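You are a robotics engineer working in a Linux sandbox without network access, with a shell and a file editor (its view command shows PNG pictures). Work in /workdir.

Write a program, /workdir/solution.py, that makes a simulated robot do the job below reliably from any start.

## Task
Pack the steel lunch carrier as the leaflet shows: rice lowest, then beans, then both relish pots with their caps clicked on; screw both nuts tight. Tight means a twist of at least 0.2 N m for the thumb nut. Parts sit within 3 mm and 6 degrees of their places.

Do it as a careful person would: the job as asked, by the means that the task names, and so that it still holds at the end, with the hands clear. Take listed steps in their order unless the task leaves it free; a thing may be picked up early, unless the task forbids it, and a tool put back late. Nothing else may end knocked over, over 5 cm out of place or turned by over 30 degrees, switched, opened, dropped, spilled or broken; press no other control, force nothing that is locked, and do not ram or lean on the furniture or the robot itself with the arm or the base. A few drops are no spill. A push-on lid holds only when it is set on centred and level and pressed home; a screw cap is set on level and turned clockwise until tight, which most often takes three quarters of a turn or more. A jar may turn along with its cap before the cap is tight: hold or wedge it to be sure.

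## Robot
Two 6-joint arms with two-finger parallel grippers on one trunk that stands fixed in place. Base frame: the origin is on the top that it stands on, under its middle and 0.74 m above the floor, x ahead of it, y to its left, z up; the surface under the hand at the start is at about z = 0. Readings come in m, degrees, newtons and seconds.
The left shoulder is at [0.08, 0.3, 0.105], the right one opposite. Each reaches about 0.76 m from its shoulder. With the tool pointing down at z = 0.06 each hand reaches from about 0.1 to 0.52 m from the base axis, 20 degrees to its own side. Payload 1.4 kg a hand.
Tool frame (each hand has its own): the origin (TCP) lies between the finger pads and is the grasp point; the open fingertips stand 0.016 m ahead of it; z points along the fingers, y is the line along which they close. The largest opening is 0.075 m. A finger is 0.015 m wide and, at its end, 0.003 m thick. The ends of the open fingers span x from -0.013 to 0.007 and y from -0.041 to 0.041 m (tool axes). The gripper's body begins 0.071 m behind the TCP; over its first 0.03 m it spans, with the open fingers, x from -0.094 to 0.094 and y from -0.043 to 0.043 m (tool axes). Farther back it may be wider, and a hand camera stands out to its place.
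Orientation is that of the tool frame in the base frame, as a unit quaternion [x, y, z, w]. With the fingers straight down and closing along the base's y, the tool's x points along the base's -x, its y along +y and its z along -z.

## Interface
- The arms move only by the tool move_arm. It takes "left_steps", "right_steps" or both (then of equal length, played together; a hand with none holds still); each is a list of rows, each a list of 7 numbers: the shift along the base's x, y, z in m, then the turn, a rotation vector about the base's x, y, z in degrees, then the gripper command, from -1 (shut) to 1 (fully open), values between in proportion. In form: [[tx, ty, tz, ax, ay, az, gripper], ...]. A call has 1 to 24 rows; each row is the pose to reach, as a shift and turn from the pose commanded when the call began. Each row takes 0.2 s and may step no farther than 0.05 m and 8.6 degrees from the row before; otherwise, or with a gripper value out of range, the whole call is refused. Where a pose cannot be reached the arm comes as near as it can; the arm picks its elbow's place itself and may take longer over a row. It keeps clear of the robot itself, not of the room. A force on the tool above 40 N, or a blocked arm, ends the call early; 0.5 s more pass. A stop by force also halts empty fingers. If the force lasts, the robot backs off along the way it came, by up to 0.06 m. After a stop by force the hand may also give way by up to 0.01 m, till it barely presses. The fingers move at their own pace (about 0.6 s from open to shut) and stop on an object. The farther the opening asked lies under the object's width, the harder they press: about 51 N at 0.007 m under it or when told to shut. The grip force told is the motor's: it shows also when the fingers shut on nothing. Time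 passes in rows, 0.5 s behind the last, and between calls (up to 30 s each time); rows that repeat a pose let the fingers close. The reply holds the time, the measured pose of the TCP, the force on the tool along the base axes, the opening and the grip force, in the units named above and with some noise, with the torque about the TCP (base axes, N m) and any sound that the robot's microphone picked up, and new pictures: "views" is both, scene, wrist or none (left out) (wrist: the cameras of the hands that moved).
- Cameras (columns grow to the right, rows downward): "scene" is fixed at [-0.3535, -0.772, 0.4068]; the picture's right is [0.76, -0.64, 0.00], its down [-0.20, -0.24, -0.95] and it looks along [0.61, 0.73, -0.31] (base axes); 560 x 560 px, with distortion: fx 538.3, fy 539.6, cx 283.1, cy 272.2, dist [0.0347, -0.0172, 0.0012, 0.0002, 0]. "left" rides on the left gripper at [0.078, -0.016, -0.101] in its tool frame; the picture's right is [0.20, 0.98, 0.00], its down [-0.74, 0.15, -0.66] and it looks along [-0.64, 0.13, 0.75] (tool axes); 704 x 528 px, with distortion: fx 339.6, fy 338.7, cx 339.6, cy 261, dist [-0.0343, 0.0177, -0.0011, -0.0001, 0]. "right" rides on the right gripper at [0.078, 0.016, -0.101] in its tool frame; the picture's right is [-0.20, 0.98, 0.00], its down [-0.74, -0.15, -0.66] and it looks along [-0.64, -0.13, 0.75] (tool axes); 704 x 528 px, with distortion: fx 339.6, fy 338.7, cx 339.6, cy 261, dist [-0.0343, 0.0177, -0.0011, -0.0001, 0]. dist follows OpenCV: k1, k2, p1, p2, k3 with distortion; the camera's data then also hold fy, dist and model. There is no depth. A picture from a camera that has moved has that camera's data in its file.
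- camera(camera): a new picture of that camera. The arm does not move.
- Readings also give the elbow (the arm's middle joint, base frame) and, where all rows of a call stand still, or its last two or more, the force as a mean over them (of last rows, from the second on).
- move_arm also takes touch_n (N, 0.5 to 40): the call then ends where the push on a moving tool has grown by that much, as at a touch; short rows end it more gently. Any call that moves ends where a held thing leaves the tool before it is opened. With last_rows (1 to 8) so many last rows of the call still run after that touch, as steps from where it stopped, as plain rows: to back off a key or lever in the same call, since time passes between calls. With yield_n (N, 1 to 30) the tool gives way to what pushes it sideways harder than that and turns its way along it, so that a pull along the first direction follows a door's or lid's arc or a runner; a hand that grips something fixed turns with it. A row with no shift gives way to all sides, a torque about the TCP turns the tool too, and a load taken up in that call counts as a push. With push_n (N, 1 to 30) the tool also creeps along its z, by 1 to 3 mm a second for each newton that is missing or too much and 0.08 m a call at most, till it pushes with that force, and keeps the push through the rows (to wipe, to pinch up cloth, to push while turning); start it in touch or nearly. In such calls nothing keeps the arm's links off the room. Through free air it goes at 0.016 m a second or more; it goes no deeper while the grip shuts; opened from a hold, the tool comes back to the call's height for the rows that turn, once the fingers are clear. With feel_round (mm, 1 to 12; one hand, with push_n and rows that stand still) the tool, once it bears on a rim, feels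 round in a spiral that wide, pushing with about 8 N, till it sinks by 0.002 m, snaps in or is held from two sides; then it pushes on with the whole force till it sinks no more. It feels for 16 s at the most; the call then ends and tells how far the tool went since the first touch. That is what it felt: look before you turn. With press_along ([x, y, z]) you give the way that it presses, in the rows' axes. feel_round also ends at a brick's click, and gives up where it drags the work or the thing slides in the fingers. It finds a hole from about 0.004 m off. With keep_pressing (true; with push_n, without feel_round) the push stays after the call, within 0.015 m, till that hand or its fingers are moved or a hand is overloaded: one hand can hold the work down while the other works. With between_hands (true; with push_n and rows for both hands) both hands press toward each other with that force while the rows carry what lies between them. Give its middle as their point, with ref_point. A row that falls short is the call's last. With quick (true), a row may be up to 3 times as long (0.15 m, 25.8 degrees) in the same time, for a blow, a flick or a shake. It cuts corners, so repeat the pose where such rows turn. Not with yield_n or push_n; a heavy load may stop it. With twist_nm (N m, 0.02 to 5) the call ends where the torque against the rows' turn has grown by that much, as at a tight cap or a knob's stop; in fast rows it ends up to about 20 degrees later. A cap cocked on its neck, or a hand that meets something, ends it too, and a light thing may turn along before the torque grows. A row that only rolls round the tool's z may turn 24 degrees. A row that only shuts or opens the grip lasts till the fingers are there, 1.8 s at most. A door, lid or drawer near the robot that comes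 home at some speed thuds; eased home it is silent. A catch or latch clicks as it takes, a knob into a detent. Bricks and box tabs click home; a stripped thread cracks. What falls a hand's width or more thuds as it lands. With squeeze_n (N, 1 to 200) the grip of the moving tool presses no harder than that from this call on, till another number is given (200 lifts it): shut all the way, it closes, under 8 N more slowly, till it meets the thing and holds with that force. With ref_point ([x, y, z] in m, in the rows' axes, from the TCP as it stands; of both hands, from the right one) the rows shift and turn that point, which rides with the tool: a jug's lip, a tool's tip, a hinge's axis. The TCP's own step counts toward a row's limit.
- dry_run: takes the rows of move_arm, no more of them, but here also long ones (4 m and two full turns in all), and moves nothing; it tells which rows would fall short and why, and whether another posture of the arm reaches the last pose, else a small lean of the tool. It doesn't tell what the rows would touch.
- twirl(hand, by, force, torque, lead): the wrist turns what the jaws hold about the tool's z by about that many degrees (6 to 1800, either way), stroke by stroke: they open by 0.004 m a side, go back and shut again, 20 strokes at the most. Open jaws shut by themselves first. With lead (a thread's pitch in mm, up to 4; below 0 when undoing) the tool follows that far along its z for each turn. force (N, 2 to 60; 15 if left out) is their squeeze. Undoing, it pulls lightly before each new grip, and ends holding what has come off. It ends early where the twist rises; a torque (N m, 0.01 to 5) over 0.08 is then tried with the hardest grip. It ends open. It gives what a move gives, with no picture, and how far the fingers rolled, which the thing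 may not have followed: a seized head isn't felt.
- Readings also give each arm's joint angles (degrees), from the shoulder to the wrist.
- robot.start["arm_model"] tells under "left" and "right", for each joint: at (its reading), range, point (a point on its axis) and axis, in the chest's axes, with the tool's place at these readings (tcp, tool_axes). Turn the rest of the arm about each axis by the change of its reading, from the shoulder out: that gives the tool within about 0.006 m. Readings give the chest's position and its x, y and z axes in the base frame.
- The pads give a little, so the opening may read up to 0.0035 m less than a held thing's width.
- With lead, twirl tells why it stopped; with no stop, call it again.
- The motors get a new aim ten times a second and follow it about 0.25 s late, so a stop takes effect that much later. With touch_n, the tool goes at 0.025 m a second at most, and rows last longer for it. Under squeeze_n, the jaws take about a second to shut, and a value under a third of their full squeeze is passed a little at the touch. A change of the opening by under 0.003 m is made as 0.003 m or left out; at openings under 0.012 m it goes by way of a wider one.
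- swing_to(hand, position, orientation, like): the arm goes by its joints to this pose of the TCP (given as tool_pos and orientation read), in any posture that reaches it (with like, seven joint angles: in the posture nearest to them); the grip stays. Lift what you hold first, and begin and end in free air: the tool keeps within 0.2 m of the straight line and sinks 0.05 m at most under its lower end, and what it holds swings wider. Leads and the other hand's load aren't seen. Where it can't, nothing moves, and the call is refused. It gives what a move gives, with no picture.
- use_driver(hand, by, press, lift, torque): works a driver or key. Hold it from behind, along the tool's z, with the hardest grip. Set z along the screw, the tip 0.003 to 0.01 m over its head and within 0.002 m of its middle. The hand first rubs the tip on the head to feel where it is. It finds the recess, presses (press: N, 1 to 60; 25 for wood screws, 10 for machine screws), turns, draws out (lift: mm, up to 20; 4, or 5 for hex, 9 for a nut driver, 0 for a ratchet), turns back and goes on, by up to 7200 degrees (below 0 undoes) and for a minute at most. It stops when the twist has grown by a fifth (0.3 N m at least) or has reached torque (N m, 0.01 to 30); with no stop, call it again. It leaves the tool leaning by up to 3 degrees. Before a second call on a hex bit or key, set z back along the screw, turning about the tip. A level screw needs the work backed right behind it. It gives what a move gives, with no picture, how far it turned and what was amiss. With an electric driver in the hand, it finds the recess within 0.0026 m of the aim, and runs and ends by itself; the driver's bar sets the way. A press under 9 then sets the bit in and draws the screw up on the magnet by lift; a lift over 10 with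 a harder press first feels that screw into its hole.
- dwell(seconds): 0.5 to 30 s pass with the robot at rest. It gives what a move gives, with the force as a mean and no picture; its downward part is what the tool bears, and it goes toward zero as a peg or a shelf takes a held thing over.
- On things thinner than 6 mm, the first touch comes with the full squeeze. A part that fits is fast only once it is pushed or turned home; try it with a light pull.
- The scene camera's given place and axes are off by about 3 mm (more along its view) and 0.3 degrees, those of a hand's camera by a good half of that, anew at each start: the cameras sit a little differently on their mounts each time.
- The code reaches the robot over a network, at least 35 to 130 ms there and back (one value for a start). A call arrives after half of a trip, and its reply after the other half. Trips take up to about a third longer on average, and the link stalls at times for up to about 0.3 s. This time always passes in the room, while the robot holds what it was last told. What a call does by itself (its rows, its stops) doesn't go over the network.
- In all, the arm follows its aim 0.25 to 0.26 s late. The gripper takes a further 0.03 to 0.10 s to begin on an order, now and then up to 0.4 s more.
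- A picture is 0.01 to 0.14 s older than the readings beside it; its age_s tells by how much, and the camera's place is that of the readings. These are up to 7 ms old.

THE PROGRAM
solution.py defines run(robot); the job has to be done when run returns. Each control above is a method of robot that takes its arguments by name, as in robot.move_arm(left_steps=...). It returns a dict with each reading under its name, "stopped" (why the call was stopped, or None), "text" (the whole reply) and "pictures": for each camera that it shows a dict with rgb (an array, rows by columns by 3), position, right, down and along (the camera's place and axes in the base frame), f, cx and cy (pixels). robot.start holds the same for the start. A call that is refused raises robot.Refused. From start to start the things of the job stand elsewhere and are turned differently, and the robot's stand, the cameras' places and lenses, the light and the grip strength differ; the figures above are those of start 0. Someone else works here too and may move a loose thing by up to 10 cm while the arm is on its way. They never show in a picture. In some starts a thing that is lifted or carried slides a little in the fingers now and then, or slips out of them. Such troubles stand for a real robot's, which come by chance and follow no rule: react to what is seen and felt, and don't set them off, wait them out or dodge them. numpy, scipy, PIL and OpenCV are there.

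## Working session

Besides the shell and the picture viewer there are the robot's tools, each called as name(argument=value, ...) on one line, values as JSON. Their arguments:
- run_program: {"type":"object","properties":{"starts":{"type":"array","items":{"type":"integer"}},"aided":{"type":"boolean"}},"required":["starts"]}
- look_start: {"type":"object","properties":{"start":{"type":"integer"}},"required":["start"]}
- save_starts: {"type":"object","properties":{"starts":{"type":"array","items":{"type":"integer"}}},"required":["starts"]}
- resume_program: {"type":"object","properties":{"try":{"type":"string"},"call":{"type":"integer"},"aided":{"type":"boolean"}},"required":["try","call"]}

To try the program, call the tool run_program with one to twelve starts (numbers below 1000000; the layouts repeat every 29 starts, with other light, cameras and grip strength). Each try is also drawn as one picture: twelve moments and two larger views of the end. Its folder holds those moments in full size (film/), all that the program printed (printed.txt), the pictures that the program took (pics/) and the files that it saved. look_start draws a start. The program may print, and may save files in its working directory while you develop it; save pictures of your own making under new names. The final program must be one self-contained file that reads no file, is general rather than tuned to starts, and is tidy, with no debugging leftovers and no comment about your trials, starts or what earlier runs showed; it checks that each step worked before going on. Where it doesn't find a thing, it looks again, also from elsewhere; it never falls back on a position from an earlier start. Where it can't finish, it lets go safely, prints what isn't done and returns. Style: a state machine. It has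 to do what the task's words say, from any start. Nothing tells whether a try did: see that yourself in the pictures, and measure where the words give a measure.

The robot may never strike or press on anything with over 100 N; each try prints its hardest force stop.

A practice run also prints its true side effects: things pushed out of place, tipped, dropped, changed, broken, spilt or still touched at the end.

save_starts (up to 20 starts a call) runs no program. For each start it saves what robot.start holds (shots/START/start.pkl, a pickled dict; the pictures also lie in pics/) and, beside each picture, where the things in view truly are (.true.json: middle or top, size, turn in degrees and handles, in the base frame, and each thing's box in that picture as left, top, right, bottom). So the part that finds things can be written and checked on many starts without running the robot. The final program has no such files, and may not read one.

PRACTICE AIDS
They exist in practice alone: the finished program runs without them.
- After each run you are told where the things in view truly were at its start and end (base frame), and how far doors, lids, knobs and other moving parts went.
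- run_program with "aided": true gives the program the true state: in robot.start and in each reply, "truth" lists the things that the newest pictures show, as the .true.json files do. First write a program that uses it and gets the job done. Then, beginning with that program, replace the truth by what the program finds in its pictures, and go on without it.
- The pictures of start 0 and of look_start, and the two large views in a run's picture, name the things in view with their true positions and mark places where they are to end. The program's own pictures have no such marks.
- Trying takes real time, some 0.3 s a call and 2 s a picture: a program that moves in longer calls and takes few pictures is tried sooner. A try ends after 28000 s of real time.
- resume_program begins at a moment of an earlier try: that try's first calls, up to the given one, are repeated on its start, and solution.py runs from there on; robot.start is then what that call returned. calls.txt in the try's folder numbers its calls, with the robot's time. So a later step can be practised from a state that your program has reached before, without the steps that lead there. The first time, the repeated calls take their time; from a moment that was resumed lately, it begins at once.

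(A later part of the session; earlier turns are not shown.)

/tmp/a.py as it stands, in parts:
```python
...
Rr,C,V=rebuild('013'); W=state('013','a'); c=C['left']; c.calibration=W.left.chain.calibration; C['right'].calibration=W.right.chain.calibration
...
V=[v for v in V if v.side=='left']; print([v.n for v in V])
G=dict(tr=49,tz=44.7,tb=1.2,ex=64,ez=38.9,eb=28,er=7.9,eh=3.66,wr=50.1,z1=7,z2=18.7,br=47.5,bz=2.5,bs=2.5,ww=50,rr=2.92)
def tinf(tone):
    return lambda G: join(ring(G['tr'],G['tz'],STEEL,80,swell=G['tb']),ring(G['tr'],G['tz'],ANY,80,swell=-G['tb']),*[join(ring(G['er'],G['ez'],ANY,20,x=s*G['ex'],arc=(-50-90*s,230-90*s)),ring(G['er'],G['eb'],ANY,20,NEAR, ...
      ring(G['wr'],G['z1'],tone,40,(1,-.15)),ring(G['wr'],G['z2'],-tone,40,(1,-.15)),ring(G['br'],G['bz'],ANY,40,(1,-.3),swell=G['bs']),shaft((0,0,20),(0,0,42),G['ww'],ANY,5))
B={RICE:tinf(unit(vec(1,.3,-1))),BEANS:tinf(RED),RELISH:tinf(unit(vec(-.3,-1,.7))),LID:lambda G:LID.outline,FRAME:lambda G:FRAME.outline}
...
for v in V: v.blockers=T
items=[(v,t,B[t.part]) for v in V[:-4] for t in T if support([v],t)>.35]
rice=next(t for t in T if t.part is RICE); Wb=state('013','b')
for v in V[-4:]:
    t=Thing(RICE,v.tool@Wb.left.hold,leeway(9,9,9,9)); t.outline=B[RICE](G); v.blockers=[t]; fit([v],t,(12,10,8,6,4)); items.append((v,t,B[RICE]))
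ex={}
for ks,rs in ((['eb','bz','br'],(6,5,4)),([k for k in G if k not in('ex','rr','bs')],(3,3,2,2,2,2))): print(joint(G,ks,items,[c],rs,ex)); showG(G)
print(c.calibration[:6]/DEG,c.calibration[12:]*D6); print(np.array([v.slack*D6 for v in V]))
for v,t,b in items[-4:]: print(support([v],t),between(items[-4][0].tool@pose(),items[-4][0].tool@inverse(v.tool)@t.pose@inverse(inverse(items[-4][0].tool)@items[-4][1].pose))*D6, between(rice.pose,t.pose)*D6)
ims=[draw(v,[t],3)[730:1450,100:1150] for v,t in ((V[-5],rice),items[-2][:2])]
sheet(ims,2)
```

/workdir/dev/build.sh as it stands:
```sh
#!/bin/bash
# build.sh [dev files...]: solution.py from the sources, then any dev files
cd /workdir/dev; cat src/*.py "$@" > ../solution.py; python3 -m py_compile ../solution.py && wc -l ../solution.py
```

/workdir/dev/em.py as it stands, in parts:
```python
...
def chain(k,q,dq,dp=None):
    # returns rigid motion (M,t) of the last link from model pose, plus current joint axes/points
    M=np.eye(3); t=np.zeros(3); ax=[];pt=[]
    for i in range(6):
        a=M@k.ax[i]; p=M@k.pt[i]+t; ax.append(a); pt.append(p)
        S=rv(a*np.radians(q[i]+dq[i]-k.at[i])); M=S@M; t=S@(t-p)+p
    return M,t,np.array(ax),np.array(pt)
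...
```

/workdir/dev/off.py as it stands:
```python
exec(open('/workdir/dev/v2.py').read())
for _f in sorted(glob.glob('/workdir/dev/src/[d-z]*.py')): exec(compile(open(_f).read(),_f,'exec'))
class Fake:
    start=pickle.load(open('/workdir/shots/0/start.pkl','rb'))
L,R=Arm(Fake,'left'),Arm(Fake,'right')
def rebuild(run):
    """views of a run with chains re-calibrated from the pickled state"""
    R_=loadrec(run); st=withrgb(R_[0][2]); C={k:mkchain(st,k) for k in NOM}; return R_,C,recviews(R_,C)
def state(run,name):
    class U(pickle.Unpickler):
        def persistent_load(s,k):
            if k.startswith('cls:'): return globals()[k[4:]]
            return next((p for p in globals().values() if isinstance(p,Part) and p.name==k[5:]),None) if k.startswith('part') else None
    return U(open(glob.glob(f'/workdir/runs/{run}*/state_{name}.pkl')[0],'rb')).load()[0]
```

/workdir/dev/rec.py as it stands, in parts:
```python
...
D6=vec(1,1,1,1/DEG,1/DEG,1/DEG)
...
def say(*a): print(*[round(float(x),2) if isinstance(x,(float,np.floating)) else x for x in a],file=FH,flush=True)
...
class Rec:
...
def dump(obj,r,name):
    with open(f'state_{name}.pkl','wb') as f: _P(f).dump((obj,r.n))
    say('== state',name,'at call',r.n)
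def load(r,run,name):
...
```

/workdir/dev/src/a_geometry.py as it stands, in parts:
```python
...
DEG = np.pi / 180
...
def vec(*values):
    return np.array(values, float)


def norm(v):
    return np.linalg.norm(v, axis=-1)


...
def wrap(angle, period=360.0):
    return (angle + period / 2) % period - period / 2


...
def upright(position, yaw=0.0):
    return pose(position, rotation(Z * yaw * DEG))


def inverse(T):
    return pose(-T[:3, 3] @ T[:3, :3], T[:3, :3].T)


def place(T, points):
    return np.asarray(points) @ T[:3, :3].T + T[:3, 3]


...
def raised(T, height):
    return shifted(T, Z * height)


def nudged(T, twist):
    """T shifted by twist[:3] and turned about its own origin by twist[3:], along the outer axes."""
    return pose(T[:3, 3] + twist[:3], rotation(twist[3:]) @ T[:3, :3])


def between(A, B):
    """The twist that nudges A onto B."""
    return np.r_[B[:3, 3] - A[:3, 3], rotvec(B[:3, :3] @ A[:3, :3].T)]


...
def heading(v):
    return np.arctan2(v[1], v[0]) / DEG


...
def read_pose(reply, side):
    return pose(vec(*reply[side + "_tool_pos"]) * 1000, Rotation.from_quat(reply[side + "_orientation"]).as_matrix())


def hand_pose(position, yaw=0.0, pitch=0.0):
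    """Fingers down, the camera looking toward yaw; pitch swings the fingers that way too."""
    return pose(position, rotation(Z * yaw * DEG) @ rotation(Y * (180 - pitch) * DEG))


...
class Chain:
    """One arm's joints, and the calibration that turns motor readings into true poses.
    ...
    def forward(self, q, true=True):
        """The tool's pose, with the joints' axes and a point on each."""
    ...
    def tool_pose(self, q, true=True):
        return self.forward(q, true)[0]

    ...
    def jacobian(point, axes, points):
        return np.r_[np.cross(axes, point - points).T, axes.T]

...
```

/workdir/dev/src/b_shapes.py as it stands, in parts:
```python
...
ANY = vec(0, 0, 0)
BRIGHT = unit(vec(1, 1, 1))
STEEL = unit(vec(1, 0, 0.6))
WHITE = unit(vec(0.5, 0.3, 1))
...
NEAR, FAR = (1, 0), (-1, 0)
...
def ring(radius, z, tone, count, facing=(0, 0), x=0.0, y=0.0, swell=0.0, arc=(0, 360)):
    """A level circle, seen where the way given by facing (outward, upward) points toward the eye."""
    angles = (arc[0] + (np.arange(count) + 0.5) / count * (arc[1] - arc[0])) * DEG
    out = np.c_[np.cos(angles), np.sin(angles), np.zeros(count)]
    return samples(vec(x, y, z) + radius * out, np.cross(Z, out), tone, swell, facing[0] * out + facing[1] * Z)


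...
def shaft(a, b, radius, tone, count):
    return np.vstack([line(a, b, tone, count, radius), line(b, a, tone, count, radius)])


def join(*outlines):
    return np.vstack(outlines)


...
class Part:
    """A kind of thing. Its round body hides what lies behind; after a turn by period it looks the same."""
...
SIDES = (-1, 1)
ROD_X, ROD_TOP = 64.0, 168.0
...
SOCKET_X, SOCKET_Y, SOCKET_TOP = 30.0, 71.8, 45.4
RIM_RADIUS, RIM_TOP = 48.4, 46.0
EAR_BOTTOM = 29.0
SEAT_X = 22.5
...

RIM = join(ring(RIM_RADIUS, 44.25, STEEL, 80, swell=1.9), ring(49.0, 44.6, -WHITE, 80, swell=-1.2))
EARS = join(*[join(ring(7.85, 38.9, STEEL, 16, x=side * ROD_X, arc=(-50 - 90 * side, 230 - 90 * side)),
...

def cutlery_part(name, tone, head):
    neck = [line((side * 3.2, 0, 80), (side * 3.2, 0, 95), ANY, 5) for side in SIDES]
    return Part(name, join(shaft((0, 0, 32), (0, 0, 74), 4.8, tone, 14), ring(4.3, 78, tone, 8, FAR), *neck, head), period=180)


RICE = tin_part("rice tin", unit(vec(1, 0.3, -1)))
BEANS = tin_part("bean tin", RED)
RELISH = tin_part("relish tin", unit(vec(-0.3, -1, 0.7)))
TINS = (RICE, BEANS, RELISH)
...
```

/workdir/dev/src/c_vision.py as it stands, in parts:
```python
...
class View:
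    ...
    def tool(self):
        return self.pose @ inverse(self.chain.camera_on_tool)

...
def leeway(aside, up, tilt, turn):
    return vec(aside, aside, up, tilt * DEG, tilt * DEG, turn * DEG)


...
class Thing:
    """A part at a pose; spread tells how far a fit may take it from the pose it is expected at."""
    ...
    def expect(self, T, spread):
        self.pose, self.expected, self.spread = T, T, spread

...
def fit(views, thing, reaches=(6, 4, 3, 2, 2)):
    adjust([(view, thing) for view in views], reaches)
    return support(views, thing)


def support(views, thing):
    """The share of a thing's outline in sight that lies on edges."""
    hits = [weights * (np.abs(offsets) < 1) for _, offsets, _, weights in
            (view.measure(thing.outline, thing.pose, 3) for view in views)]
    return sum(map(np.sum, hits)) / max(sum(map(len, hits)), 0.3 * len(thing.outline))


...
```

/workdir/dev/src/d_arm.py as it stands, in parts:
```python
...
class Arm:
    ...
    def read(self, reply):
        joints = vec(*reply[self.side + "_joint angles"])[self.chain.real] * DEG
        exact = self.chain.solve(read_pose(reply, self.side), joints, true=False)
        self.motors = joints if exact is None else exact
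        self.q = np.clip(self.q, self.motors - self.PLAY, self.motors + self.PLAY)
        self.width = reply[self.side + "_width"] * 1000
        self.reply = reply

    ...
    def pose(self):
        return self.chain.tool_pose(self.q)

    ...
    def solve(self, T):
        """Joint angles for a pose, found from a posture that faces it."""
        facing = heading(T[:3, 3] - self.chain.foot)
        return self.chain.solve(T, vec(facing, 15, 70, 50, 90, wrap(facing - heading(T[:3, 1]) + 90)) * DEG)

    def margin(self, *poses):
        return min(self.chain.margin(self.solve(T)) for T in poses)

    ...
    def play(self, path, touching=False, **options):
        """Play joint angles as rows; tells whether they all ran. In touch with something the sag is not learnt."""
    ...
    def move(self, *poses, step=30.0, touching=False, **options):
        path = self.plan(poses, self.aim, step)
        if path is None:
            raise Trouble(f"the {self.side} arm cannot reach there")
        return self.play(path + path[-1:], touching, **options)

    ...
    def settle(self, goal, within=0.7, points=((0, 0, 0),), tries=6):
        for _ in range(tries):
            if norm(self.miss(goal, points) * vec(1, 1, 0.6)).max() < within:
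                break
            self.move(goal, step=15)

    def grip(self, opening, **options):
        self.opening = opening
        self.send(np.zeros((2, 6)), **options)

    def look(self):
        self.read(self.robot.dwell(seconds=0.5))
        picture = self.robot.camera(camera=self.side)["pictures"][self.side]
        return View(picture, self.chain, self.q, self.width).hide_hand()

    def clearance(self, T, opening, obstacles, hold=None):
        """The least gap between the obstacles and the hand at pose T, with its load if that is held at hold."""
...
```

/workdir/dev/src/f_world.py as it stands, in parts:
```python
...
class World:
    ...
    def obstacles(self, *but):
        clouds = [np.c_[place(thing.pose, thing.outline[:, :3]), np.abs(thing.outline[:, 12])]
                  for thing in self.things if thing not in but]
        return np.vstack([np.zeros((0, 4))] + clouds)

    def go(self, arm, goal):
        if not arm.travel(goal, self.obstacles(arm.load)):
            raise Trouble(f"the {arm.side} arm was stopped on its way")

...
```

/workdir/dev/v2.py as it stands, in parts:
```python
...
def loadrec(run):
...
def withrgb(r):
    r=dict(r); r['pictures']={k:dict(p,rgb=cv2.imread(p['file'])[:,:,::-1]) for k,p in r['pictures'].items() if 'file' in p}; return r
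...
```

View /tmp/m.png

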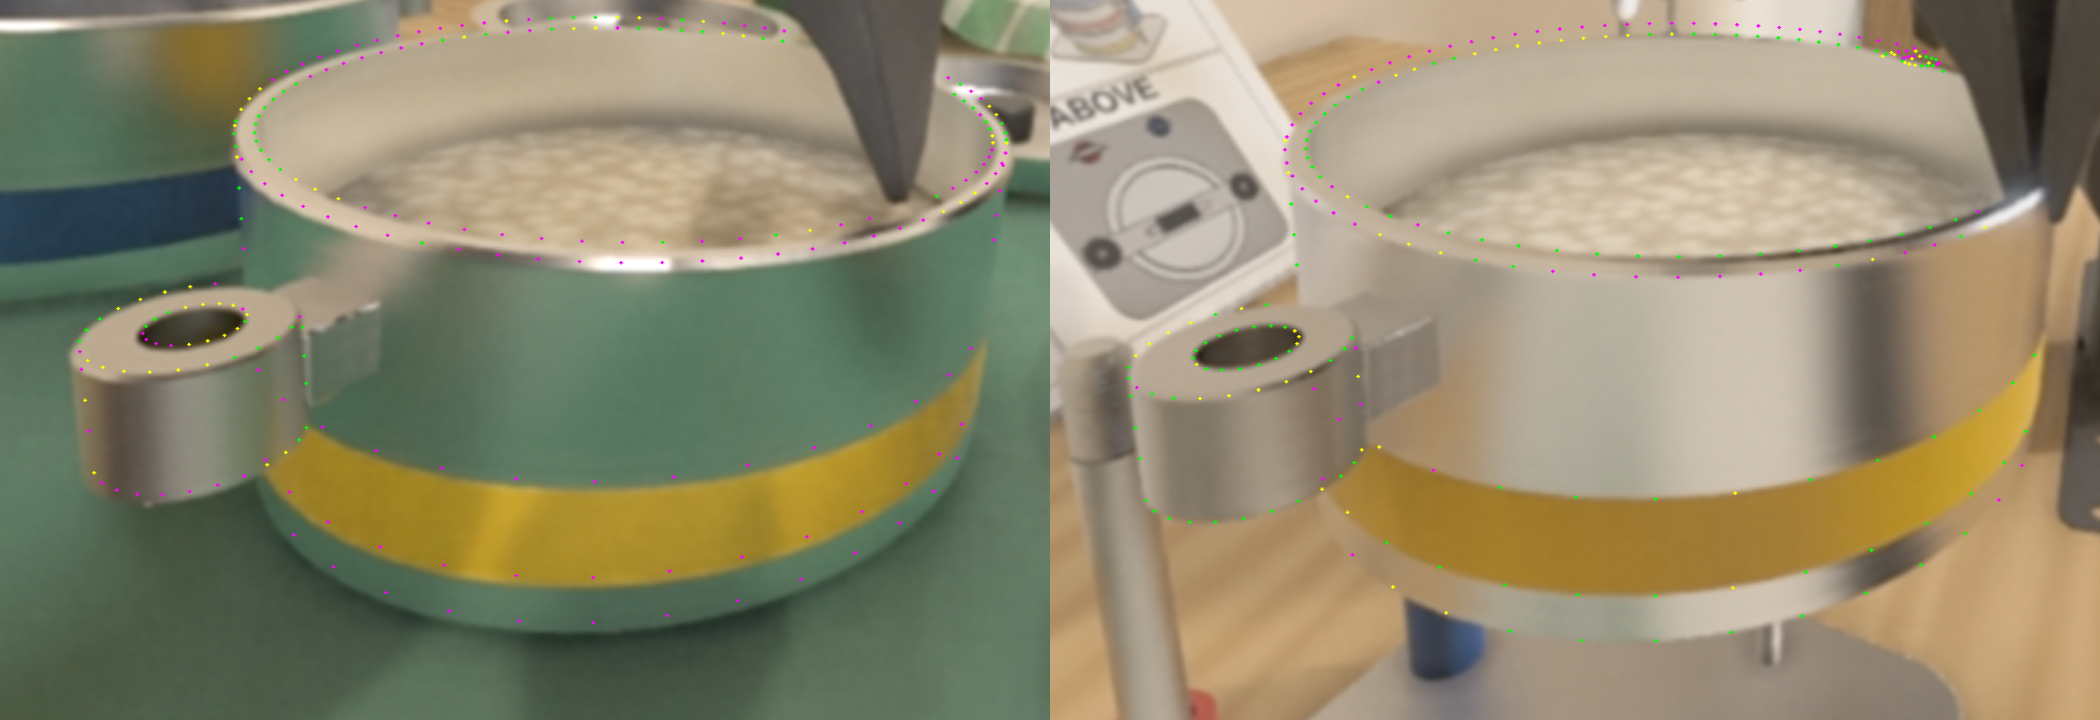

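```bash
cd /workdir/dev; python3 - <<'E'
s=open('/tmp/a.py').read()
s=s.replace("G=dict(tr=49,tz=44.7,tb=1.2,","G=dict(tr=49.3,tz=44.2,tb=.8,ir=48.5,iz=44.6,ib=.4,")
s=s.replace("eb=28","eb=27.1").replace("bz=2.5,bs","bz=2,bs").replace("br=47.5","br=47.8")
s=s.replace("ring(G['tr'],G['tz'],STEEL,80,swell=G['tb']),ring(G['tr'],G['tz'],ANY,80,swell=-G['tb'])","ring(G['tr'],G['tz'],ANY,80,(-1,.1),swell=G['tb']),ring(G['ir'],G['iz'],ANY,80,(1,-.1),swell=-G['ib'])")
s=s.replace("items=[(v,t,B[t.part]) for v in V[:-4] for t in T if support([v],t)>.35]","items=[(v,t,B[t.part]) for v in V[:6] for t in T if support([v],t)>.35]")
s=s.replace("for v in V[-4:]:\n    t=Thing(RICE,v.tool@Wb.left.hold,","for v in V[-6:]:\n    t=Thing(RICE,v.tool@Wb.left.hold if v.n>49-1 else rice.pose,")
s=s.replace("for v,t,b in items[-4:]: print","for v,t,b in items[-6:]: print").replace("((V[-5],rice),items","(items[-5][:2],items").replace("; print(np.array([v.slack*D6 for v in V]))","")
open('/tmp/a.py','w').write(s)
E
python3 /tmp/a.py
```

```text
[0, 4, 7, 10, 13, 16, 36, 43, 46, 49, 53, 62]
0.18400325824326585
{'tr': 49.3, 'tz': 44.2, 'tb': 0.8, 'ir': 48.5, 'iz': 44.6, 'ib': 0.4, 'ex': 64.0, 'ez': 38.9, 'eb': 27.27, 'er': 7.9, 'eh': 3.66, 'wr': 50.1, 'z1': 7.0, 'z2': 18.7, 'br': 47.66, 'bz': 2.19, 'bs': 2.5, 'ww': 50.0, 'rr': 2.92}
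0.13123279374406094
{'tr': 49.33, 'tz': 44.5, 'tb': 0.87, 'ir': 47.74, 'iz': 45.12, 'ib': -0.39, 'ex': 64.0, 'ez': 38.89, 'eb': 27.05, 'er': 7.8, 'eh': 3.75, 'wr': 50.15, 'z1': 6.89, 'z2': 18.83, 'br': 47.7, 'bz': 2.2, 'bs': 2.5, 'ww': 50.01, 'rr': 2.92}
[ 0.01  0.09  0.19  0.5   0.06 -1.31] [ 0.03 -0.03 -0.07  0.09 -0.02  0.01]
0.8418714708617144 [ -1.57   0.49 -31.98  -0.16  -0.3   -1.54] [-1.89 -0.58 -0.11 -0.08  0.51 -0.21]
0.8425680264032351 [-0.21  0.46 -0.38  0.15  0.16 -0.51] [-2.28 -0.57 -0.79 -0.04  0.83 -0.11]
0.7446300508273761 [ 0.  0.  0.  0. -0.  0.] [-2.72 -0.61 -1.05  0.07  0.95  0.39]
0.7157000371780288 [-0.1   0.15  0.   -1.06 -0.22  0.01] [-9.7  -1.88 17.49 -1.15  2.15  0.51]
0.682082758350728 [-0.13  0.22  0.01 -1.33 -0.24 -0.05] [ -52.55 -367.26  129.73    1.11    2.75 -105.25]
0.7071762390905968 [-0.19  0.29  0.07 -1.88 -0.37 -0.36] [ -27.75 -373.29  133.88    0.36    3.63 -105.93]
```

View /tmp/m.png

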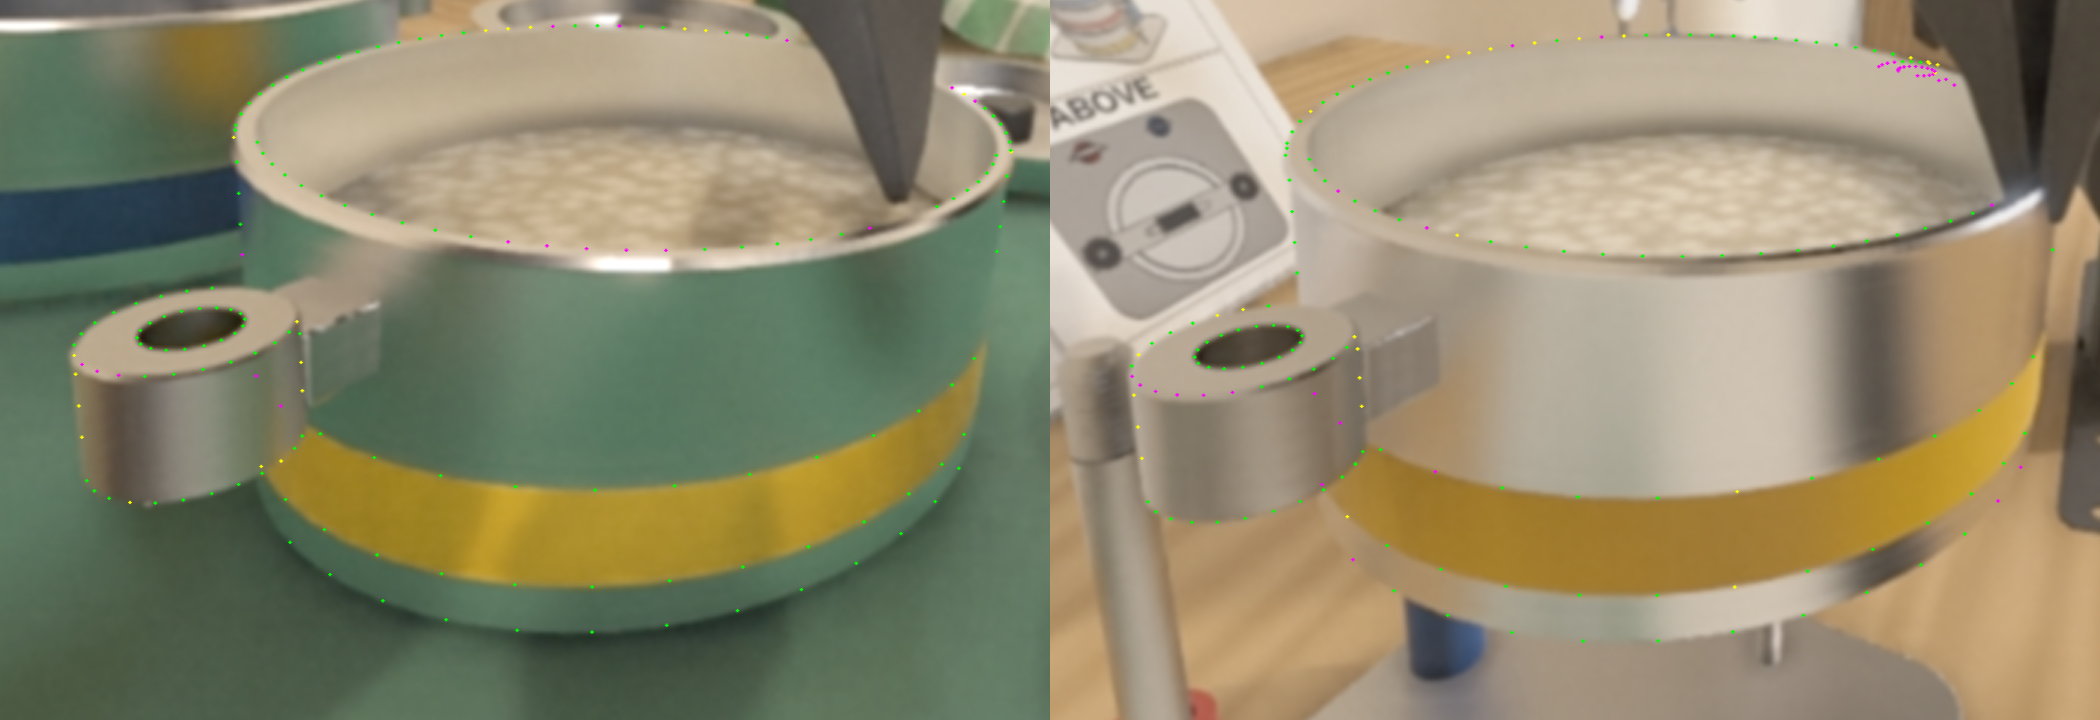

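```bash
cd /workdir/dev; python3 - <<'E'
s=open('src/b_shapes.py').read()
a=s.index("RIM = join"); b=s.index("def cutlery_part")
s=s[:a]+'''RIM = join(ring(RIM_RADIUS, 44.5, STEEL, 80, swell=1.2), ring(RIM_RADIUS, 44.5, -WHITE, 80, swell=-1.2))
EARS = join(*[join(ring(7.8, 38.9, tone, 20, FAR, side * ROD_X, arc=(-50 - 90 * side, 230 - 90 * side)),
                   ring(7.8, EAR_BOTTOM, tone, 20, NEAR, side * ROD_X, arc=(-50 - 90 * side, 230 - 90 * side)),
                   ring(3.72, 38.9, -BRIGHT, 18, x=side * ROD_X)) for side in SIDES for tone in (ANY,)])


def tin_part(name, band):
    outline = join(ring(49.33, 44.5, ANY, 80, (-1, 0.1), swell=0.87), ring(48.1, 44.9, ANY, 80, (1, -0.1)), EARS,
                   ring(50.15, 6.9, band, 40, (1, -0.15)), ring(50.15, 18.8, -band, 40, (1, -0.15)),
                   ring(47.7, 2.2, ANY, 40, (1, -0.3), swell=2.5), shaft((0, 0, 20), (0, 0, 42), 50, ANY, 5))
    return Part(name, outline, 47.3, 44.5, 180, hollow=True, least=0.5)


'''.replace("tone, 20","ANY, 20").replace(" for tone in (ANY,)","")+s[b:]
s=s.replace("RIM_RADIUS, RIM_TOP = 48.4, 46.0","RIM_RADIUS, RIM_TOP = 49.1, 45.3").replace("EAR_BOTTOM = 29.0","EAR_BOTTOM = 27.0")
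open('src/b_shapes.py','w').write(s)
s=open('src/d_arm.py').read()
s=s.replace('''        """Joint angles for a pose, found from a posture that faces it."""
        facing = heading(T[:3, 3] - self.chain.foot)
        return self.chain.solve(T, vec(facing, 15, 70, 50, 90, wrap(facing - heading(T[:3, 1]) + 90)) * DEG)''','''        """Joint angles for a pose, found from a posture that faces its wrist."""
        facing = heading(place(T, (-44, 0, -180)) - self.chain.foot)
        return self.chain.solve(T, vec(facing, 0, 80, 70, 90, wrap(facing - heading(T[:3, 1]) + 90)) * DEG)''')
open('src/d_arm.py','w').write(s)
E
cat > /tmp/a.py <<'E'
exec(open('/workdir/dev/off.py').read())
print(L.chain.points,L.chain.tool[:3,3])
rng=np.random.default_rng(0); bad=0;n=0; t0=time.time()
for i in range(1500):
    q=rng.uniform(vec(-100,-50,20,-20,40,-115),vec(60,70,140,86,140,115))*DEG; T=L.chain.tool_pose(q)
    if T[2,2]>-.5 or not 10<T[2,3]<260 or norm(T[:3,3]-L.chain.foot)<150: continue
    p=L.solve(T); n+=1
    if p is None or abs(p-q).max()>.01: bad+=1; bad<5 and print(q/DEG,p if p is None else p/DEG)
print(n,bad,time.time()-t0)
E
python3 /tmp/a.py
cat > x5.py <<'E'
def grasp(point,yaw,pitch,floor):
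    T=hand_pose(point,yaw,pitch); reach=(floor+16.5-point[2])/np.cos(pitch*DEG)
    return T@pose((0,0,-reach))
def run(robot):
    r=Rec(robot); W=load(r,'013','a'); L,R=W.left,W.right; D=[]
    for t in W.things: t.outline=t.part.outline
    for part,floor in ((RICE,36),(BEANS,36),(RELISH,34)):
        tin=next(t for t in W.things if t.part is part)
        phi=12; G=grasp(vec(49*np.sin(phi*DEG),-49*np.cos(phi*DEG),41),phi,28,floor)
        L.opening=22; W.go(L,raised(tin.pose@G,30)); v=W.look(L); tin.expect(tin.pose,leeway(5,1,.5,5)); say(part.name,'pre',fit([v],tin),between(tin.expected,tin.pose)*D6)
        P=tin.pose@G; L.move(P,step=10); L.settle(P); L.grip(0); L.load=tin; L.hold=inverse(G); L.sag*=0
        def inhand():
            v=W.look(L); tin.expect(v.tool@L.hold,leeway(3,3,4,4)); q=fit([v],tin,(10,8,6,4,3,2,2)); L.hold=inverse(v.tool)@tin.pose
            say(r.last['time_s'],q,between(np.eye(4),G@L.hold)*D6,'w',L.width); return v
        for T in (raised(P,80),hand_pose((330,300,150),0,28),hand_pose((220,130,210),-70,28),hand_pose((150,30,220),-85,28)):
            L.move(T,touching=True); q=L.solve(T); e=[]
            for s in (1,-1,1,-1): L.play([q+s*.7*DEG]*2,True); e.append(L.motors-L.chain.solve(L.command,q,False))
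            _,ax,pt=L.chain.forward(L.q); J=L.chain.jacobian(place(L.pose@L.hold,(0,0,18)),ax,pt); D.append((part.name,np.mean(e,0)/DEG,-J[2]/1000,(e[1]+e[3]-e[0]-e[2])/4/DEG)); say(*D[-1][1:]); inhand()
        L.move(hand_pose((220,130,210),-70,28),raised(P,80),touching=True); L.move(raised(P,12),touching=True); L.move(P,step=5,touching=True); L.grip(22); L.load=None; L.move(raised(P,30))
    pickle.dump(D,open('D.pkl','wb'))
E
./build.sh rec.py x5.py
```

```text
[[ 60.  299.9  64.2]
 [ 80.  299.7 105.1]
 [195.9 298.9 342.3]
 [446.7 297.2 369.4]
 [484.6 297.  294.6]
 [444.4 297.  260.1]] [397.7 296.2 130.1]
[  -2.94   37.54   85.23   79.12  121.59 -114.37] [ -2.94  37.54  85.24  79.12 121.59 245.63]
[-33.66  38.14 105.34  78.8   51.49  52.67] [ -33.66   38.14  105.34   78.8    51.49 -307.33]
[ 21.27  11.53 131.49 -13.   124.13 -99.66] [ 21.27  11.53 131.49 -13.   124.13 260.34]
[-34.96  59.2   25.17  67.21  81.54  75.85] [ -34.96   59.19   25.17   67.2    81.54 -284.15]
339 124 0.6583781242370605
997 ../solution.py
```

resume_program(try="013_start3", call=33, aided=true)

```text
start 3: the program crashed; ended at 77 s after 14 calls; force stops 0; side effects: lunch rice is still touched; picture: runs/014_start3/film.png
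truly, at the start (base frame, m): lunch carrier frame middle [0.196, -0.071, 0.084], turned -105.0 degrees; rice tin middle [0.205, 0.314, 0.031], turned 0.0 degrees; dished tin lid middle [0.363, 0.444, 0.015], turned 180.0 degrees; bean tin middle [0.205, 0.184, 0.031], turned 0.0 degrees; dished tin lid middle [0.363, 0.314, 0.015], turned 180.0 degrees; relish tin middle [0.205, 0.444, 0.031], turned 0.0 degrees; dished tin lid middle [0.363, 0.184, 0.015], turned 180.0 degrees; relish pot middle [0.163, -0.226, 0.02], turned 179.0 degrees; relish pot middle [0.162, -0.294, 0.02], turned 179.0 degrees; carrying bar middle [0.292, -0.273, 0.032], turned -91.0 degrees; red lunch spoon middle [0.321, -0.363, 0.078], turned -91.0 degrees; blue lunch fork middle [0.321, -0.413, 0.077], turned -91.0 degrees; relish pot cap middle [0.231, -0.227, 0.013], turned 179.0 degrees; thumb nut middle [0.161, -0.401, 0.016], turned 179.0 degrees; relish pot cap middle [0.23, -0.295, 0.013], turned 179.0 degrees; thumb nut middle [0.229, -0.402, 0.016], turned 179.0 degrees
truly, at the end (base frame, m): lunch carrier frame middle [0.196, -0.071, 0.084], turned -105.0 degrees; rice tin middle [0.204, 0.309, 0.11], turned 0.0 degrees; dished tin lid middle [0.363, 0.444, 0.015], turned -180.0 degrees; bean tin middle [0.205, 0.184, 0.031], turned 0.0 degrees; dished tin lid middle [0.363, 0.314, 0.015], turned -180.0 degrees; relish tin middle [0.205, 0.444, 0.031], turned 0.0 degrees; dished tin lid middle [0.363, 0.184, 0.015], turned -180.0 degrees; relish pot middle [0.163, -0.226, 0.02], turned 179.0 degrees; relish pot middle [0.162, -0.294, 0.02], turned 179.0 degrees; carrying bar middle [0.292, -0.273, 0.032], turned -91.0 degrees; red lunch spoon middle [0.321, -0.363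, 0.078], turned -91.0 degrees; blue lunch fork middle [0.321, -0.413, 0.077], turned -91.0 degrees; relish pot cap middle [0.231, -0.227, 0.013], turned 179.0 degrees; thumb nut middle [0.229, -0.402, 0.016], turned 179.0 degrees; large green board middle [0.275, 0.314, 0.004], turned -90.0 degrees; small green board middle [0.247, -0.317, 0.019], turned -91.0 degrees
Traceback (most recent call last):
  File "solution.py", line 995, in run
    _,ax,pt=L.chain.forward(L.q); J=L.chain.jacobian(place(L.pose@L.hold,(0,0,18)),ax,pt); D.append((part.name,np.mean(e,0)/DEG,-J[2]/1000,(e[1]+e[3]-e[0]-e[2])/4/DEG)); say(*D[-1][1:]); inhand()
                                                                                                                                                                                           ~~~~~~^^
  File "solution.py", line 991, in inhand
    say(r.last['time_s'],q,between(np.eye(4),G@L.hold)*D6,'w',L.width); return v
        ~~~~~~^^^^^^^^^^
KeyError: 'time_s'
```

```bash
cd /workdir; d=$(ls -d runs/* | tail -1); echo $d; cat $d/log.txt | cut -c1-200
```

```text
runs/014_start3
rice tin pre 0.94 [-1.43 -1.08  0.34 -0.15  0.36 -0.27]
[ 0.22  0.12  0.52  0.51 -0.65  0.45] [-0.    0.1   0.28  0.05 -0.06  0.02] [0.29 0.09 0.2  0.34 0.33 0.31]
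```

```bash
cd /workdir/dev; cat > /tmp/b.py <<'E'
exec(open('/workdir/dev/off.py').read())
print(L.chain.axes,R.chain.axes)
for y in (-60,60): print(L.chain.solve(hand_pose((300,300,100),y,0),L.chain.at)/DEG,R.chain.solve(hand_pose((300,-300,100),y,0),R.chain.at)/DEG)
E
python3 /tmp/b.py
```

```text
[[ 0.    0.   -1.  ]
 [ 0.01  1.    0.  ]
 [ 0.01  1.    0.  ]
 [ 0.01  1.    0.  ]
 [ 1.   -0.01 -0.02]
 [ 0.02  0.01  1.  ]] [[ 0.    0.    1.  ]
 [-0.01  1.    0.  ]
 [-0.01  1.    0.  ]
 [-0.01  1.    0.  ]
 [-1.   -0.01  0.04]
 [-0.04  0.   -1.  ]]
[  8.16  -0.5  110.86  69.64  89.92 -51.84] [ -8.17  -0.52 110.87  69.64  90.08  51.83]
[ -8.22  -0.5  110.85  69.64  90.08  51.78] [  8.21  -0.5  110.85  69.64  89.92 -51.79]
```

```bash
cd /workdir/dev; python3 - <<'E'
s=open('src/d_arm.py').read()
s=s.replace('''        return self.chain.solve(T, vec(facing, 0, 80, 70, 90, wrap(facing - heading(T[:3, 1]) + 90)) * DEG)''','''        swing, roll = vec(facing, wrap(facing - heading(T[:3, 1]) + 90)) * np.sign(self.chain.axes[0, 2])
        return self.chain.solve(T, vec(swing, 0, 80, 70, 90, roll) * DEG)''')
open('src/d_arm.py','w').write(s)
E
python3 /tmp/a.py | tail -3; sed -i "s/r.last\['time_s'\]/L.reply['time_s']/" x5.py; ./build.sh rec.py x5.py
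```

```text
 [484.6 297.  294.6]
 [444.4 297.  260.1]] [397.7 296.2 130.1]
339 0 0.44509077072143555
998 ../solution.py
```

resume_program(try="013_start3", call=33)

```text
start 3: the program crashed; ended at 107 s after 39 calls; force stops 0; side effects: none; picture: runs/015_start3/film.png
truly, at the start (base frame, m): lunch carrier frame middle [0.196, -0.071, 0.084], turned -105.0 degrees; rice tin middle [0.205, 0.314, 0.031], turned 0.0 degrees; dished tin lid middle [0.363, 0.444, 0.015], turned 180.0 degrees; bean tin middle [0.205, 0.184, 0.031], turned 0.0 degrees; dished tin lid middle [0.363, 0.314, 0.015], turned 180.0 degrees; relish tin middle [0.205, 0.444, 0.031], turned 0.0 degrees; dished tin lid middle [0.363, 0.184, 0.015], turned 180.0 degrees; relish pot middle [0.163, -0.226, 0.02], turned 179.0 degrees; relish pot middle [0.162, -0.294, 0.02], turned 179.0 degrees; carrying bar middle [0.292, -0.273, 0.032], turned -91.0 degrees; red lunch spoon middle [0.321, -0.363, 0.078], turned -91.0 degrees; blue lunch fork middle [0.321, -0.413, 0.077], turned -91.0 degrees; relish pot cap middle [0.231, -0.227, 0.013], turned 179.0 degrees; thumb nut middle [0.161, -0.401, 0.016], turned 179.0 degrees; relish pot cap middle [0.23, -0.295, 0.013], turned 179.0 degrees; thumb nut middle [0.229, -0.402, 0.016], turned 179.0 degrees
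truly, at the end (base frame, m): lunch carrier frame middle [0.196, -0.071, 0.084], turned -105.0 degrees; rice tin middle [0.202, 0.311, 0.031], turned 1.0 degrees; dished tin lid middle [0.363, 0.444, 0.015], turned 180.0 degrees; bean tin middle [0.205, 0.184, 0.031], turned 0.0 degrees; dished tin lid middle [0.363, 0.314, 0.015], turned 180.0 degrees; relish tin middle [0.205, 0.444, 0.031], turned 0.0 degrees; dished tin lid middle [0.363, 0.184, 0.015], turned 180.0 degrees; relish pot middle [0.163, -0.226, 0.02], turned 179.0 degrees; relish pot middle [0.162, -0.294, 0.02], turned 179.0 degrees; carrying bar middle [0.292, -0.273, 0.032], turned -91.0 degrees; red lunch spoon middle [0.321, -0.363, 0.078], turned -91.0 degrees; blue lunch fork middle [0.321, -0.413, 0.077], turned -91.0 degrees; relish pot cap middle [0.231, -0.227, 0.013], turned 179.0 degrees; thumb nut middle [0.161, -0.401, 0.016], turned 179.0 degrees; relish pot cap middle [0.23, -0.295, 0.013], turned 179.0 degrees; thumb nut middle [0.229, -0.402, 0.016], turned 179.0 degrees
Traceback (most recent call last):
  File "solution.py", line 988, in run
    L.opening=22; W.go(L,raised(tin.pose@G,30)); v=W.look(L); tin.expect(tin.pose,leeway(5,1,.5,5)); say(part.name,'pre',fit([v],tin),between(tin.expected,tin.pose)*D6)
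                  ~~~~^^^^^^^^^^^^^^^^^^^^^^^^^
  File "solution.py", line 856, in go
    if not arm.travel(goal, self.obstacles(arm.load)):
           ~~~~~~~~~~^^^^^^^^^^^^^^^^^^^^^^^^^^^^^^^^
  File "solution.py", line 753, in travel
    raise Trouble(f"the {self.side} arm has no free way there")
<run_path>.Trouble: the left arm has no free way there
```

```bash
cd /workdir; d=$(ls -d runs/* | tail -1); echo $d; cat $d/log.txt | cut -c1-200
```

```text
runs/015_start3
rice tin pre 0.94 [-1.42 -0.81  0.37 -0.05  0.38 -0.36]
[ 0.35  0.15  0.49  0.6  -0.49  0.55] [-0.    0.1   0.28  0.04 -0.06  0.02] [0.16 0.17 0.27 0.23 0.3  0.31]
75.8 0.87 [ 0.09 -1.36  0.8  -0.06  0.04  1.06] w 1.4
[ 0.18  0.44  0.82  0.95 -0.43  0.44] [-0.    0.26  0.33  0.08 -0.04  0.02] [0.1  0.23 0.23 0.17 0.22 0.1 ]
82.8 0.88 [ 0.29 -1.26 -0.03 -0.5   0.36  0.9 ] w 1.4
[ 0.05  0.26  0.81  1.17 -0.25  0.12] [ 0.    0.24  0.33  0.09 -0.02  0.02] [0.16 0.18 0.25 0.22 0.35 0.14]
90.7 0.93 [-0.29 -1.46  0.31 -0.4   0.32  1.42] w 1.4
[-0.12  0.79  0.44  3.58  1.21  0.78] [ 0.    0.27  0.31  0.07 -0.03  0.02] [0.1  0.37 0.35 0.85 0.01 0.21]
97.7 0.83 [-0.71 -1.55  0.12 -0.52  0.51  1.78] w 1.4
```

```bash
cd /workdir; head -12 runs/010_start3/log.txt | cut -c1-200; tail -6 runs/010_start3/log.txt | cut -c1-200; cat > /tmp/a.py <<'E'
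exec(open('/workdir/dev/off.py').read())
for run,side in (('015','left'),('013','left'),('013','right')):
    Rr=loadrec(run); st=withrgb(loadrec('013')[0][2]); c=Chain(st,side); cmd=read_pose(Rr[0][2],side); print(run,side)
    for i,(n,kw,r) in enumerate(Rr):
        if n=='move_arm' and side+'_steps' in kw:
            row=np.array(kw[side+'_steps'][-1]); cmd=nudged(cmd,np.r_[row[:3]*1000,row[3:6]*DEG]); T=read_pose(r,side)
            if run=='015' and i>24 or run=='013' and side=='right': print(i,len(kw[side+'_steps']),between(cmd,T)*D6,np.array(r[side+'_joint angles'])[c.real],r[side+'_contact_force'])
print(Rr[5][2]['text'])
E
python3 /tmp/a.py | cut -c1-900
```

```text
0.03 1 sd [0.1  0.1  0.11 0.04 0.07 0.03] dsd [0.   0.04 0.04]
   x [-0.63 -0.66 -0.69 -0.72 -0.75 -0.78 -0.81 -0.84 -0.87 -0.9  -0.93 -0.96]
   z [1.03 1.06 1.09 1.22 1.25 1.28 1.31 1.34 1.37 1.3  1.33 1.36]
0.1 1 sd [0.3  0.42 0.28 0.07 0.08 0.03] dsd [0.27 0.36 0.29]
   x [-1.  -1.3 -1.4 -1.5 -1.6 -1.7 -1.8 -1.  -0.9 -1.  -1.1 -1. ]
   z [1.8 2.  2.1 2.2 2.2 2.3 2.4 2.5 2.5 2.6 2.7 1.8]
0.3 1 sd [0.43 0.29 0.42 0.11 0.07 0.09] dsd [0.61 0.31 0.47]
   x [-1.  -2.  -0.8 -1.1 -1.4 -1.  -0.4 -0.7 -1.  -1.4 -0.6 -0.5]
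   z [3.1 1.8 1.8 2.1 2.4 2.5 2.7 3.  2.9 2.4 2.7 2.9]
1 1 sd [0.33 0.22 0.63 0.08 0.09 0.05] dsd [0.47 0.32 0.69]
   x [-0.9 -0.8 -1.  -1.  -1.5 -0.9 -1.2 -0.6 -0.2 -1.2 -1.4 -1. ]
   z [2.1 2.3 2.5 1.5 0.8 2.  2.6 2.4 3.1 2.3 3.1 2.9]
0.1 12 sd [0.53 0.39 0.41 0.08 0.13 0.06] dsd [0.44 0.55 0.61]
   x [-2.6 -1.9 -2.1 -2.  -1.  -1.1 -1.2 -1.6 -1.3 -1.2 -0.7 -1.2]
   z [3.7 3.  3.  2.9 2.9 3.3 2.3 3.1 2.5 3.  3.8 3. ]
0.3 6 sd [0.51 0.43 0.79 0.12 0.07 0.06] dsd [0.65 0.59 1.11]
   x [-2.9 -2.9 -1.2 -1.9 -1.3 -2.  -1.7 -1.7 -2.  -2.1 -2.3 -1.8]
   z [4.4 2.6 3.6 1.8 3.5 3.1 2.2 1.9 2.3 2.6 2.5 3.9]
015 left
25 2 [-5.32  5.1  -7.48  2.01  2.39  0.48] [ 40.3 -18.7 100.7  71.8  75.4 -25.2] [0.6, -0.1, -3.1]
28 6 [-0.97 17.49 -9.75  4.94  0.81  2.14] [ 68.1  -8.3  92.2  71.8  83.2 -12.6] [1.5, 4.0, -3.3]
29 2 [-0.27 13.44 -5.3   3.81  0.43  1.69] [ 68.9  -7.5  92.6  72.4  83.6 -12.1] [1.1, 2.0, 0.0]
30 2 [ -3.52  18.67 -14.13   6.47   1.98   2.07] [ 67.1  -8.4  91.1  72.4  81.9 -13.4] [0.0, 3.3, -5.9]
31 2 [ 1.03 13.04 -3.1   3.48  0.44  1.77] [ 68.5  -7.4  92.   72.6  83.3 -12.4] [1.0, 2.4, -1.1]
32 2 [ -4.02  19.17 -15.03   6.54   2.17   1.84] [ 67.   -8.6  91.5  72.3  81.7 -13.5] [0.5, 1.3, -3.8]
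35 18 [-1.78 -0.48 -0.27 -0.72  1.59 -0.02] [ 20.8 -41.  127.5  69.8 103.5  31.1] [0.6, -1.2, -0.9]
36 4 [-2.86  0.88 -0.04 -0.66  1.48  0.35] [ 21.2 -44.6 144.1  56.4 103.7  31.4] [2.0, -0.3, -0.6]
37 4 [-2.21  0.25  1.66 -0.64  0.89  0.16] [ 21.7 -45.1 146.7  53.9 104.2  31.7] [0.7, 0.0, 1.4]
38 2 [-2.21  0.45  1.26 -0.44  1.03  0.22] [ 21.7 -44.9 146.7  53.9 104.2  31.6] [-1.2, 0.8, 1.3]
39 3 [-0.27  0.15 -0.53 -0.58 -0.14  0.2 ] [ 21.8 -44.4 140.2  59.4 104.5  31.6] [-0.2, 1.0, -1.4]
013 left
013 right
1 4 [-1.76 -1.27 -3.07  0.31  0.71  0.08] [ 1.7  8.8 80.1 76.2 90.2  1.6] [-0.2, -1.3, -1.2]
18 8 [ 0.19 -2.22 -1.67 -0.2  -0.18  0.1 ] [  3.  -18.8 119.1  79.6  90.1   2.7] [0.0, -1.0, 0.1]
21 4 [-0.63 -1.67 -0.19 -0.22 -0.04 -0.15] [-22.5 -13.3 121.   68.2  88.7 -12.2] [-1.4, 1.6, -2.8]
24 9 [ 0.66 -0.89 -0.68 -0.22 -0.28 -0.76] [ 19.  -15.6 115.6  75.9  88.  -25.7] [-0.4, -0.3, -1.2]
27 5 [ 0.93 -0.28 -1.12 -0.25  0.35 -0.48] [ 26.5 -18.9  99.1  84.8  77.1 -38.1] [0.3, 0.4, -1.7]
30 8 [ 0.37  0.28 -0.15  0.23 -0.01 -0.21] [ 59.8 -11.5  94.3  80.3  96.   38.5] [-0.5, -0.8, -1.0]
33 9 [-0.37 -0.35 -0.25 -0.02  0.16  0.28] [ 16.4 -43.4 120.4  77.6  65.4 -40. ] [0.8, -0.4, 0.7]
time_s: 9.5
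left_tool_pos: [0.237, 0.404, 0.1111]
left_orientation: [-0.303, 0.952, 0.018, 0.046]
left_contact_force: [-2.8, -3.4, -3.5]
left_torque: [0.05, -0.03, -0.01]
left_width: 0.0749
left_finger_force: 0.0
left_joint angles: [-30.6, -10.1, 0.0, 116.2, 68.3, 90.9, 4.6]
left_elbow: [0.0381, 0.287, 0.3651]
right_tool_pos: [0.3832, -0.2899, 0.1871]
right_orientation: [-0.001, 0.991, 0.002, 0.13]
right_contact_force: [0.1, 0.1, -0.6]
right_torque: [0.02, 0.03, 0.04]
right_width: 0.0749
right_finger_force: 0.0
right_joint angles: [1.7, 8.8, 0.0, 80.1, 76.1, 90.2, 1.6]
right_elbow: [0.1199, -0.298, 0.366]
left joints allow a turn about the tool's z of: [130.0, -120.0]
chest position: [0.0001, -0.0001, 0.1048]
chest axes: [[1.0, 0.0, 0.0], [0.0, 1.0, 0.0], [0.0, 0.0, 1.0]]
```

```bash
cd /workdir/dev; cat > /tmp/a.py <<'E'
exec(open('/workdir/dev/off.py').read())
def grasp(point,yaw,pitch,floor):
    T=hand_pose(point,yaw,pitch); reach=(floor+16.5-point[2])/np.cos(pitch*DEG)
    return T@pose((0,0,-reach))
W=state('013','a'); L=W.left
for t in W.things: t.outline=t.part.outline
for pitch in (15,20,25,30,35):
  for phi in (12,20):
    G=grasp(vec(49*np.sin(phi*DEG),-49*np.cos(phi*DEG),41),phi,pitch,36)
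    print(pitch,phi,'pick',[round(L.margin(t.pose@G)) for t in W.things if t.part in TINS],[round(L.clearance(t.pose@G,22,W.obstacles(t))) for t in W.things if t.part in TINS],
     'top',[round(L.margin(upright((x,-80,z),y)@G)) for z in (150,180) for x,y in ((180,-105),(180,-77),(265,-105),(265,-77))],'low',[round(L.clearance(raised(W.frame.pose,z)@G,22,W.obstacles())) for z in (5,53)])
t=[t for t in W.things if t.part is BEANS][0]; print(L.solve(t.pose@G)/DEG)
E
python3 /tmp/a.py
```

```text
Traceback (most recent call last):
  File "/tmp/a.py", line 11, in <module>
    'top',[round(L.margin(upright((x,-80,z),y)@G)) for z in (150,180) for x,y in ((180,-105),(180,-77),(265,-105),(265,-77))],'low',[round(L.clearance(raised(W.frame.pose,z)@G,22,W.obstacles())) for z in (5,53)])
           ~~~~~^^^^^^^^^^^^^^^^^^^^^^^^^^^^^^^^^^
OverflowError: cannot convert float infinity to integer
```

```bash
cd /workdir/dev; sed -i 's/round(L.margin(\([^]]*\)@G)) for/round(max(-99,L.margin(\1@G))) for/g' /tmp/a.py; python3 /tmp/a.py
```

```text
15 12 pick [32, 35, 33] [14, 14, 50] top [3, -2, -4, -99, -9, -99, -99, -99] low [-5, 17]
15 20 pick [32, 37, 31] [7, 7, 50] top [2, -5, -5, -99, -11, -99, -99, -99] low [-7, 15]
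20 12 pick [32, 35, 34] [13, 13, 50] top [11, 8, 6, 4, 2, -3, -7, -99] low [3, 25]
20 20 pick [33, 35, 32] [6, 6, 50] top [11, 6, 6, 1, 1, -8, -7, -99] low [0, 23]
25 12 pick [30, 32, 35] [12, 12, 50] top [19, 17, 14, 15, 10, 8, 4, 4] low [9, 18]
25 20 pick [31, 32, 33] [5, 5, 50] top [19, 15, 15, 13, 11, 5, 6, 1] low [7, 19]
30 12 pick [27, 29, 35] [12, 12, 50] top [26, 25, 22, 25, 18, 17, 13, 16] low [10, 10]
30 20 pick [28, 28, 33] [3, 3, 50] top [27, 23, 24, 23, 19, 14, 15, 14] low [15, 19]
35 12 pick [25, 26, 36] [11, 11, 50] top [33, 33, 29, 33, 26, 25, 21, 25] low [10, 10]
35 20 pick [26, 25, 32] [2, 2, 50] top [34, 31, 32, 32, 27, 23, 24, 24] low [19, 19]
[ 62.81 -13.99 131.91  55.96 124.62  82.47]
```

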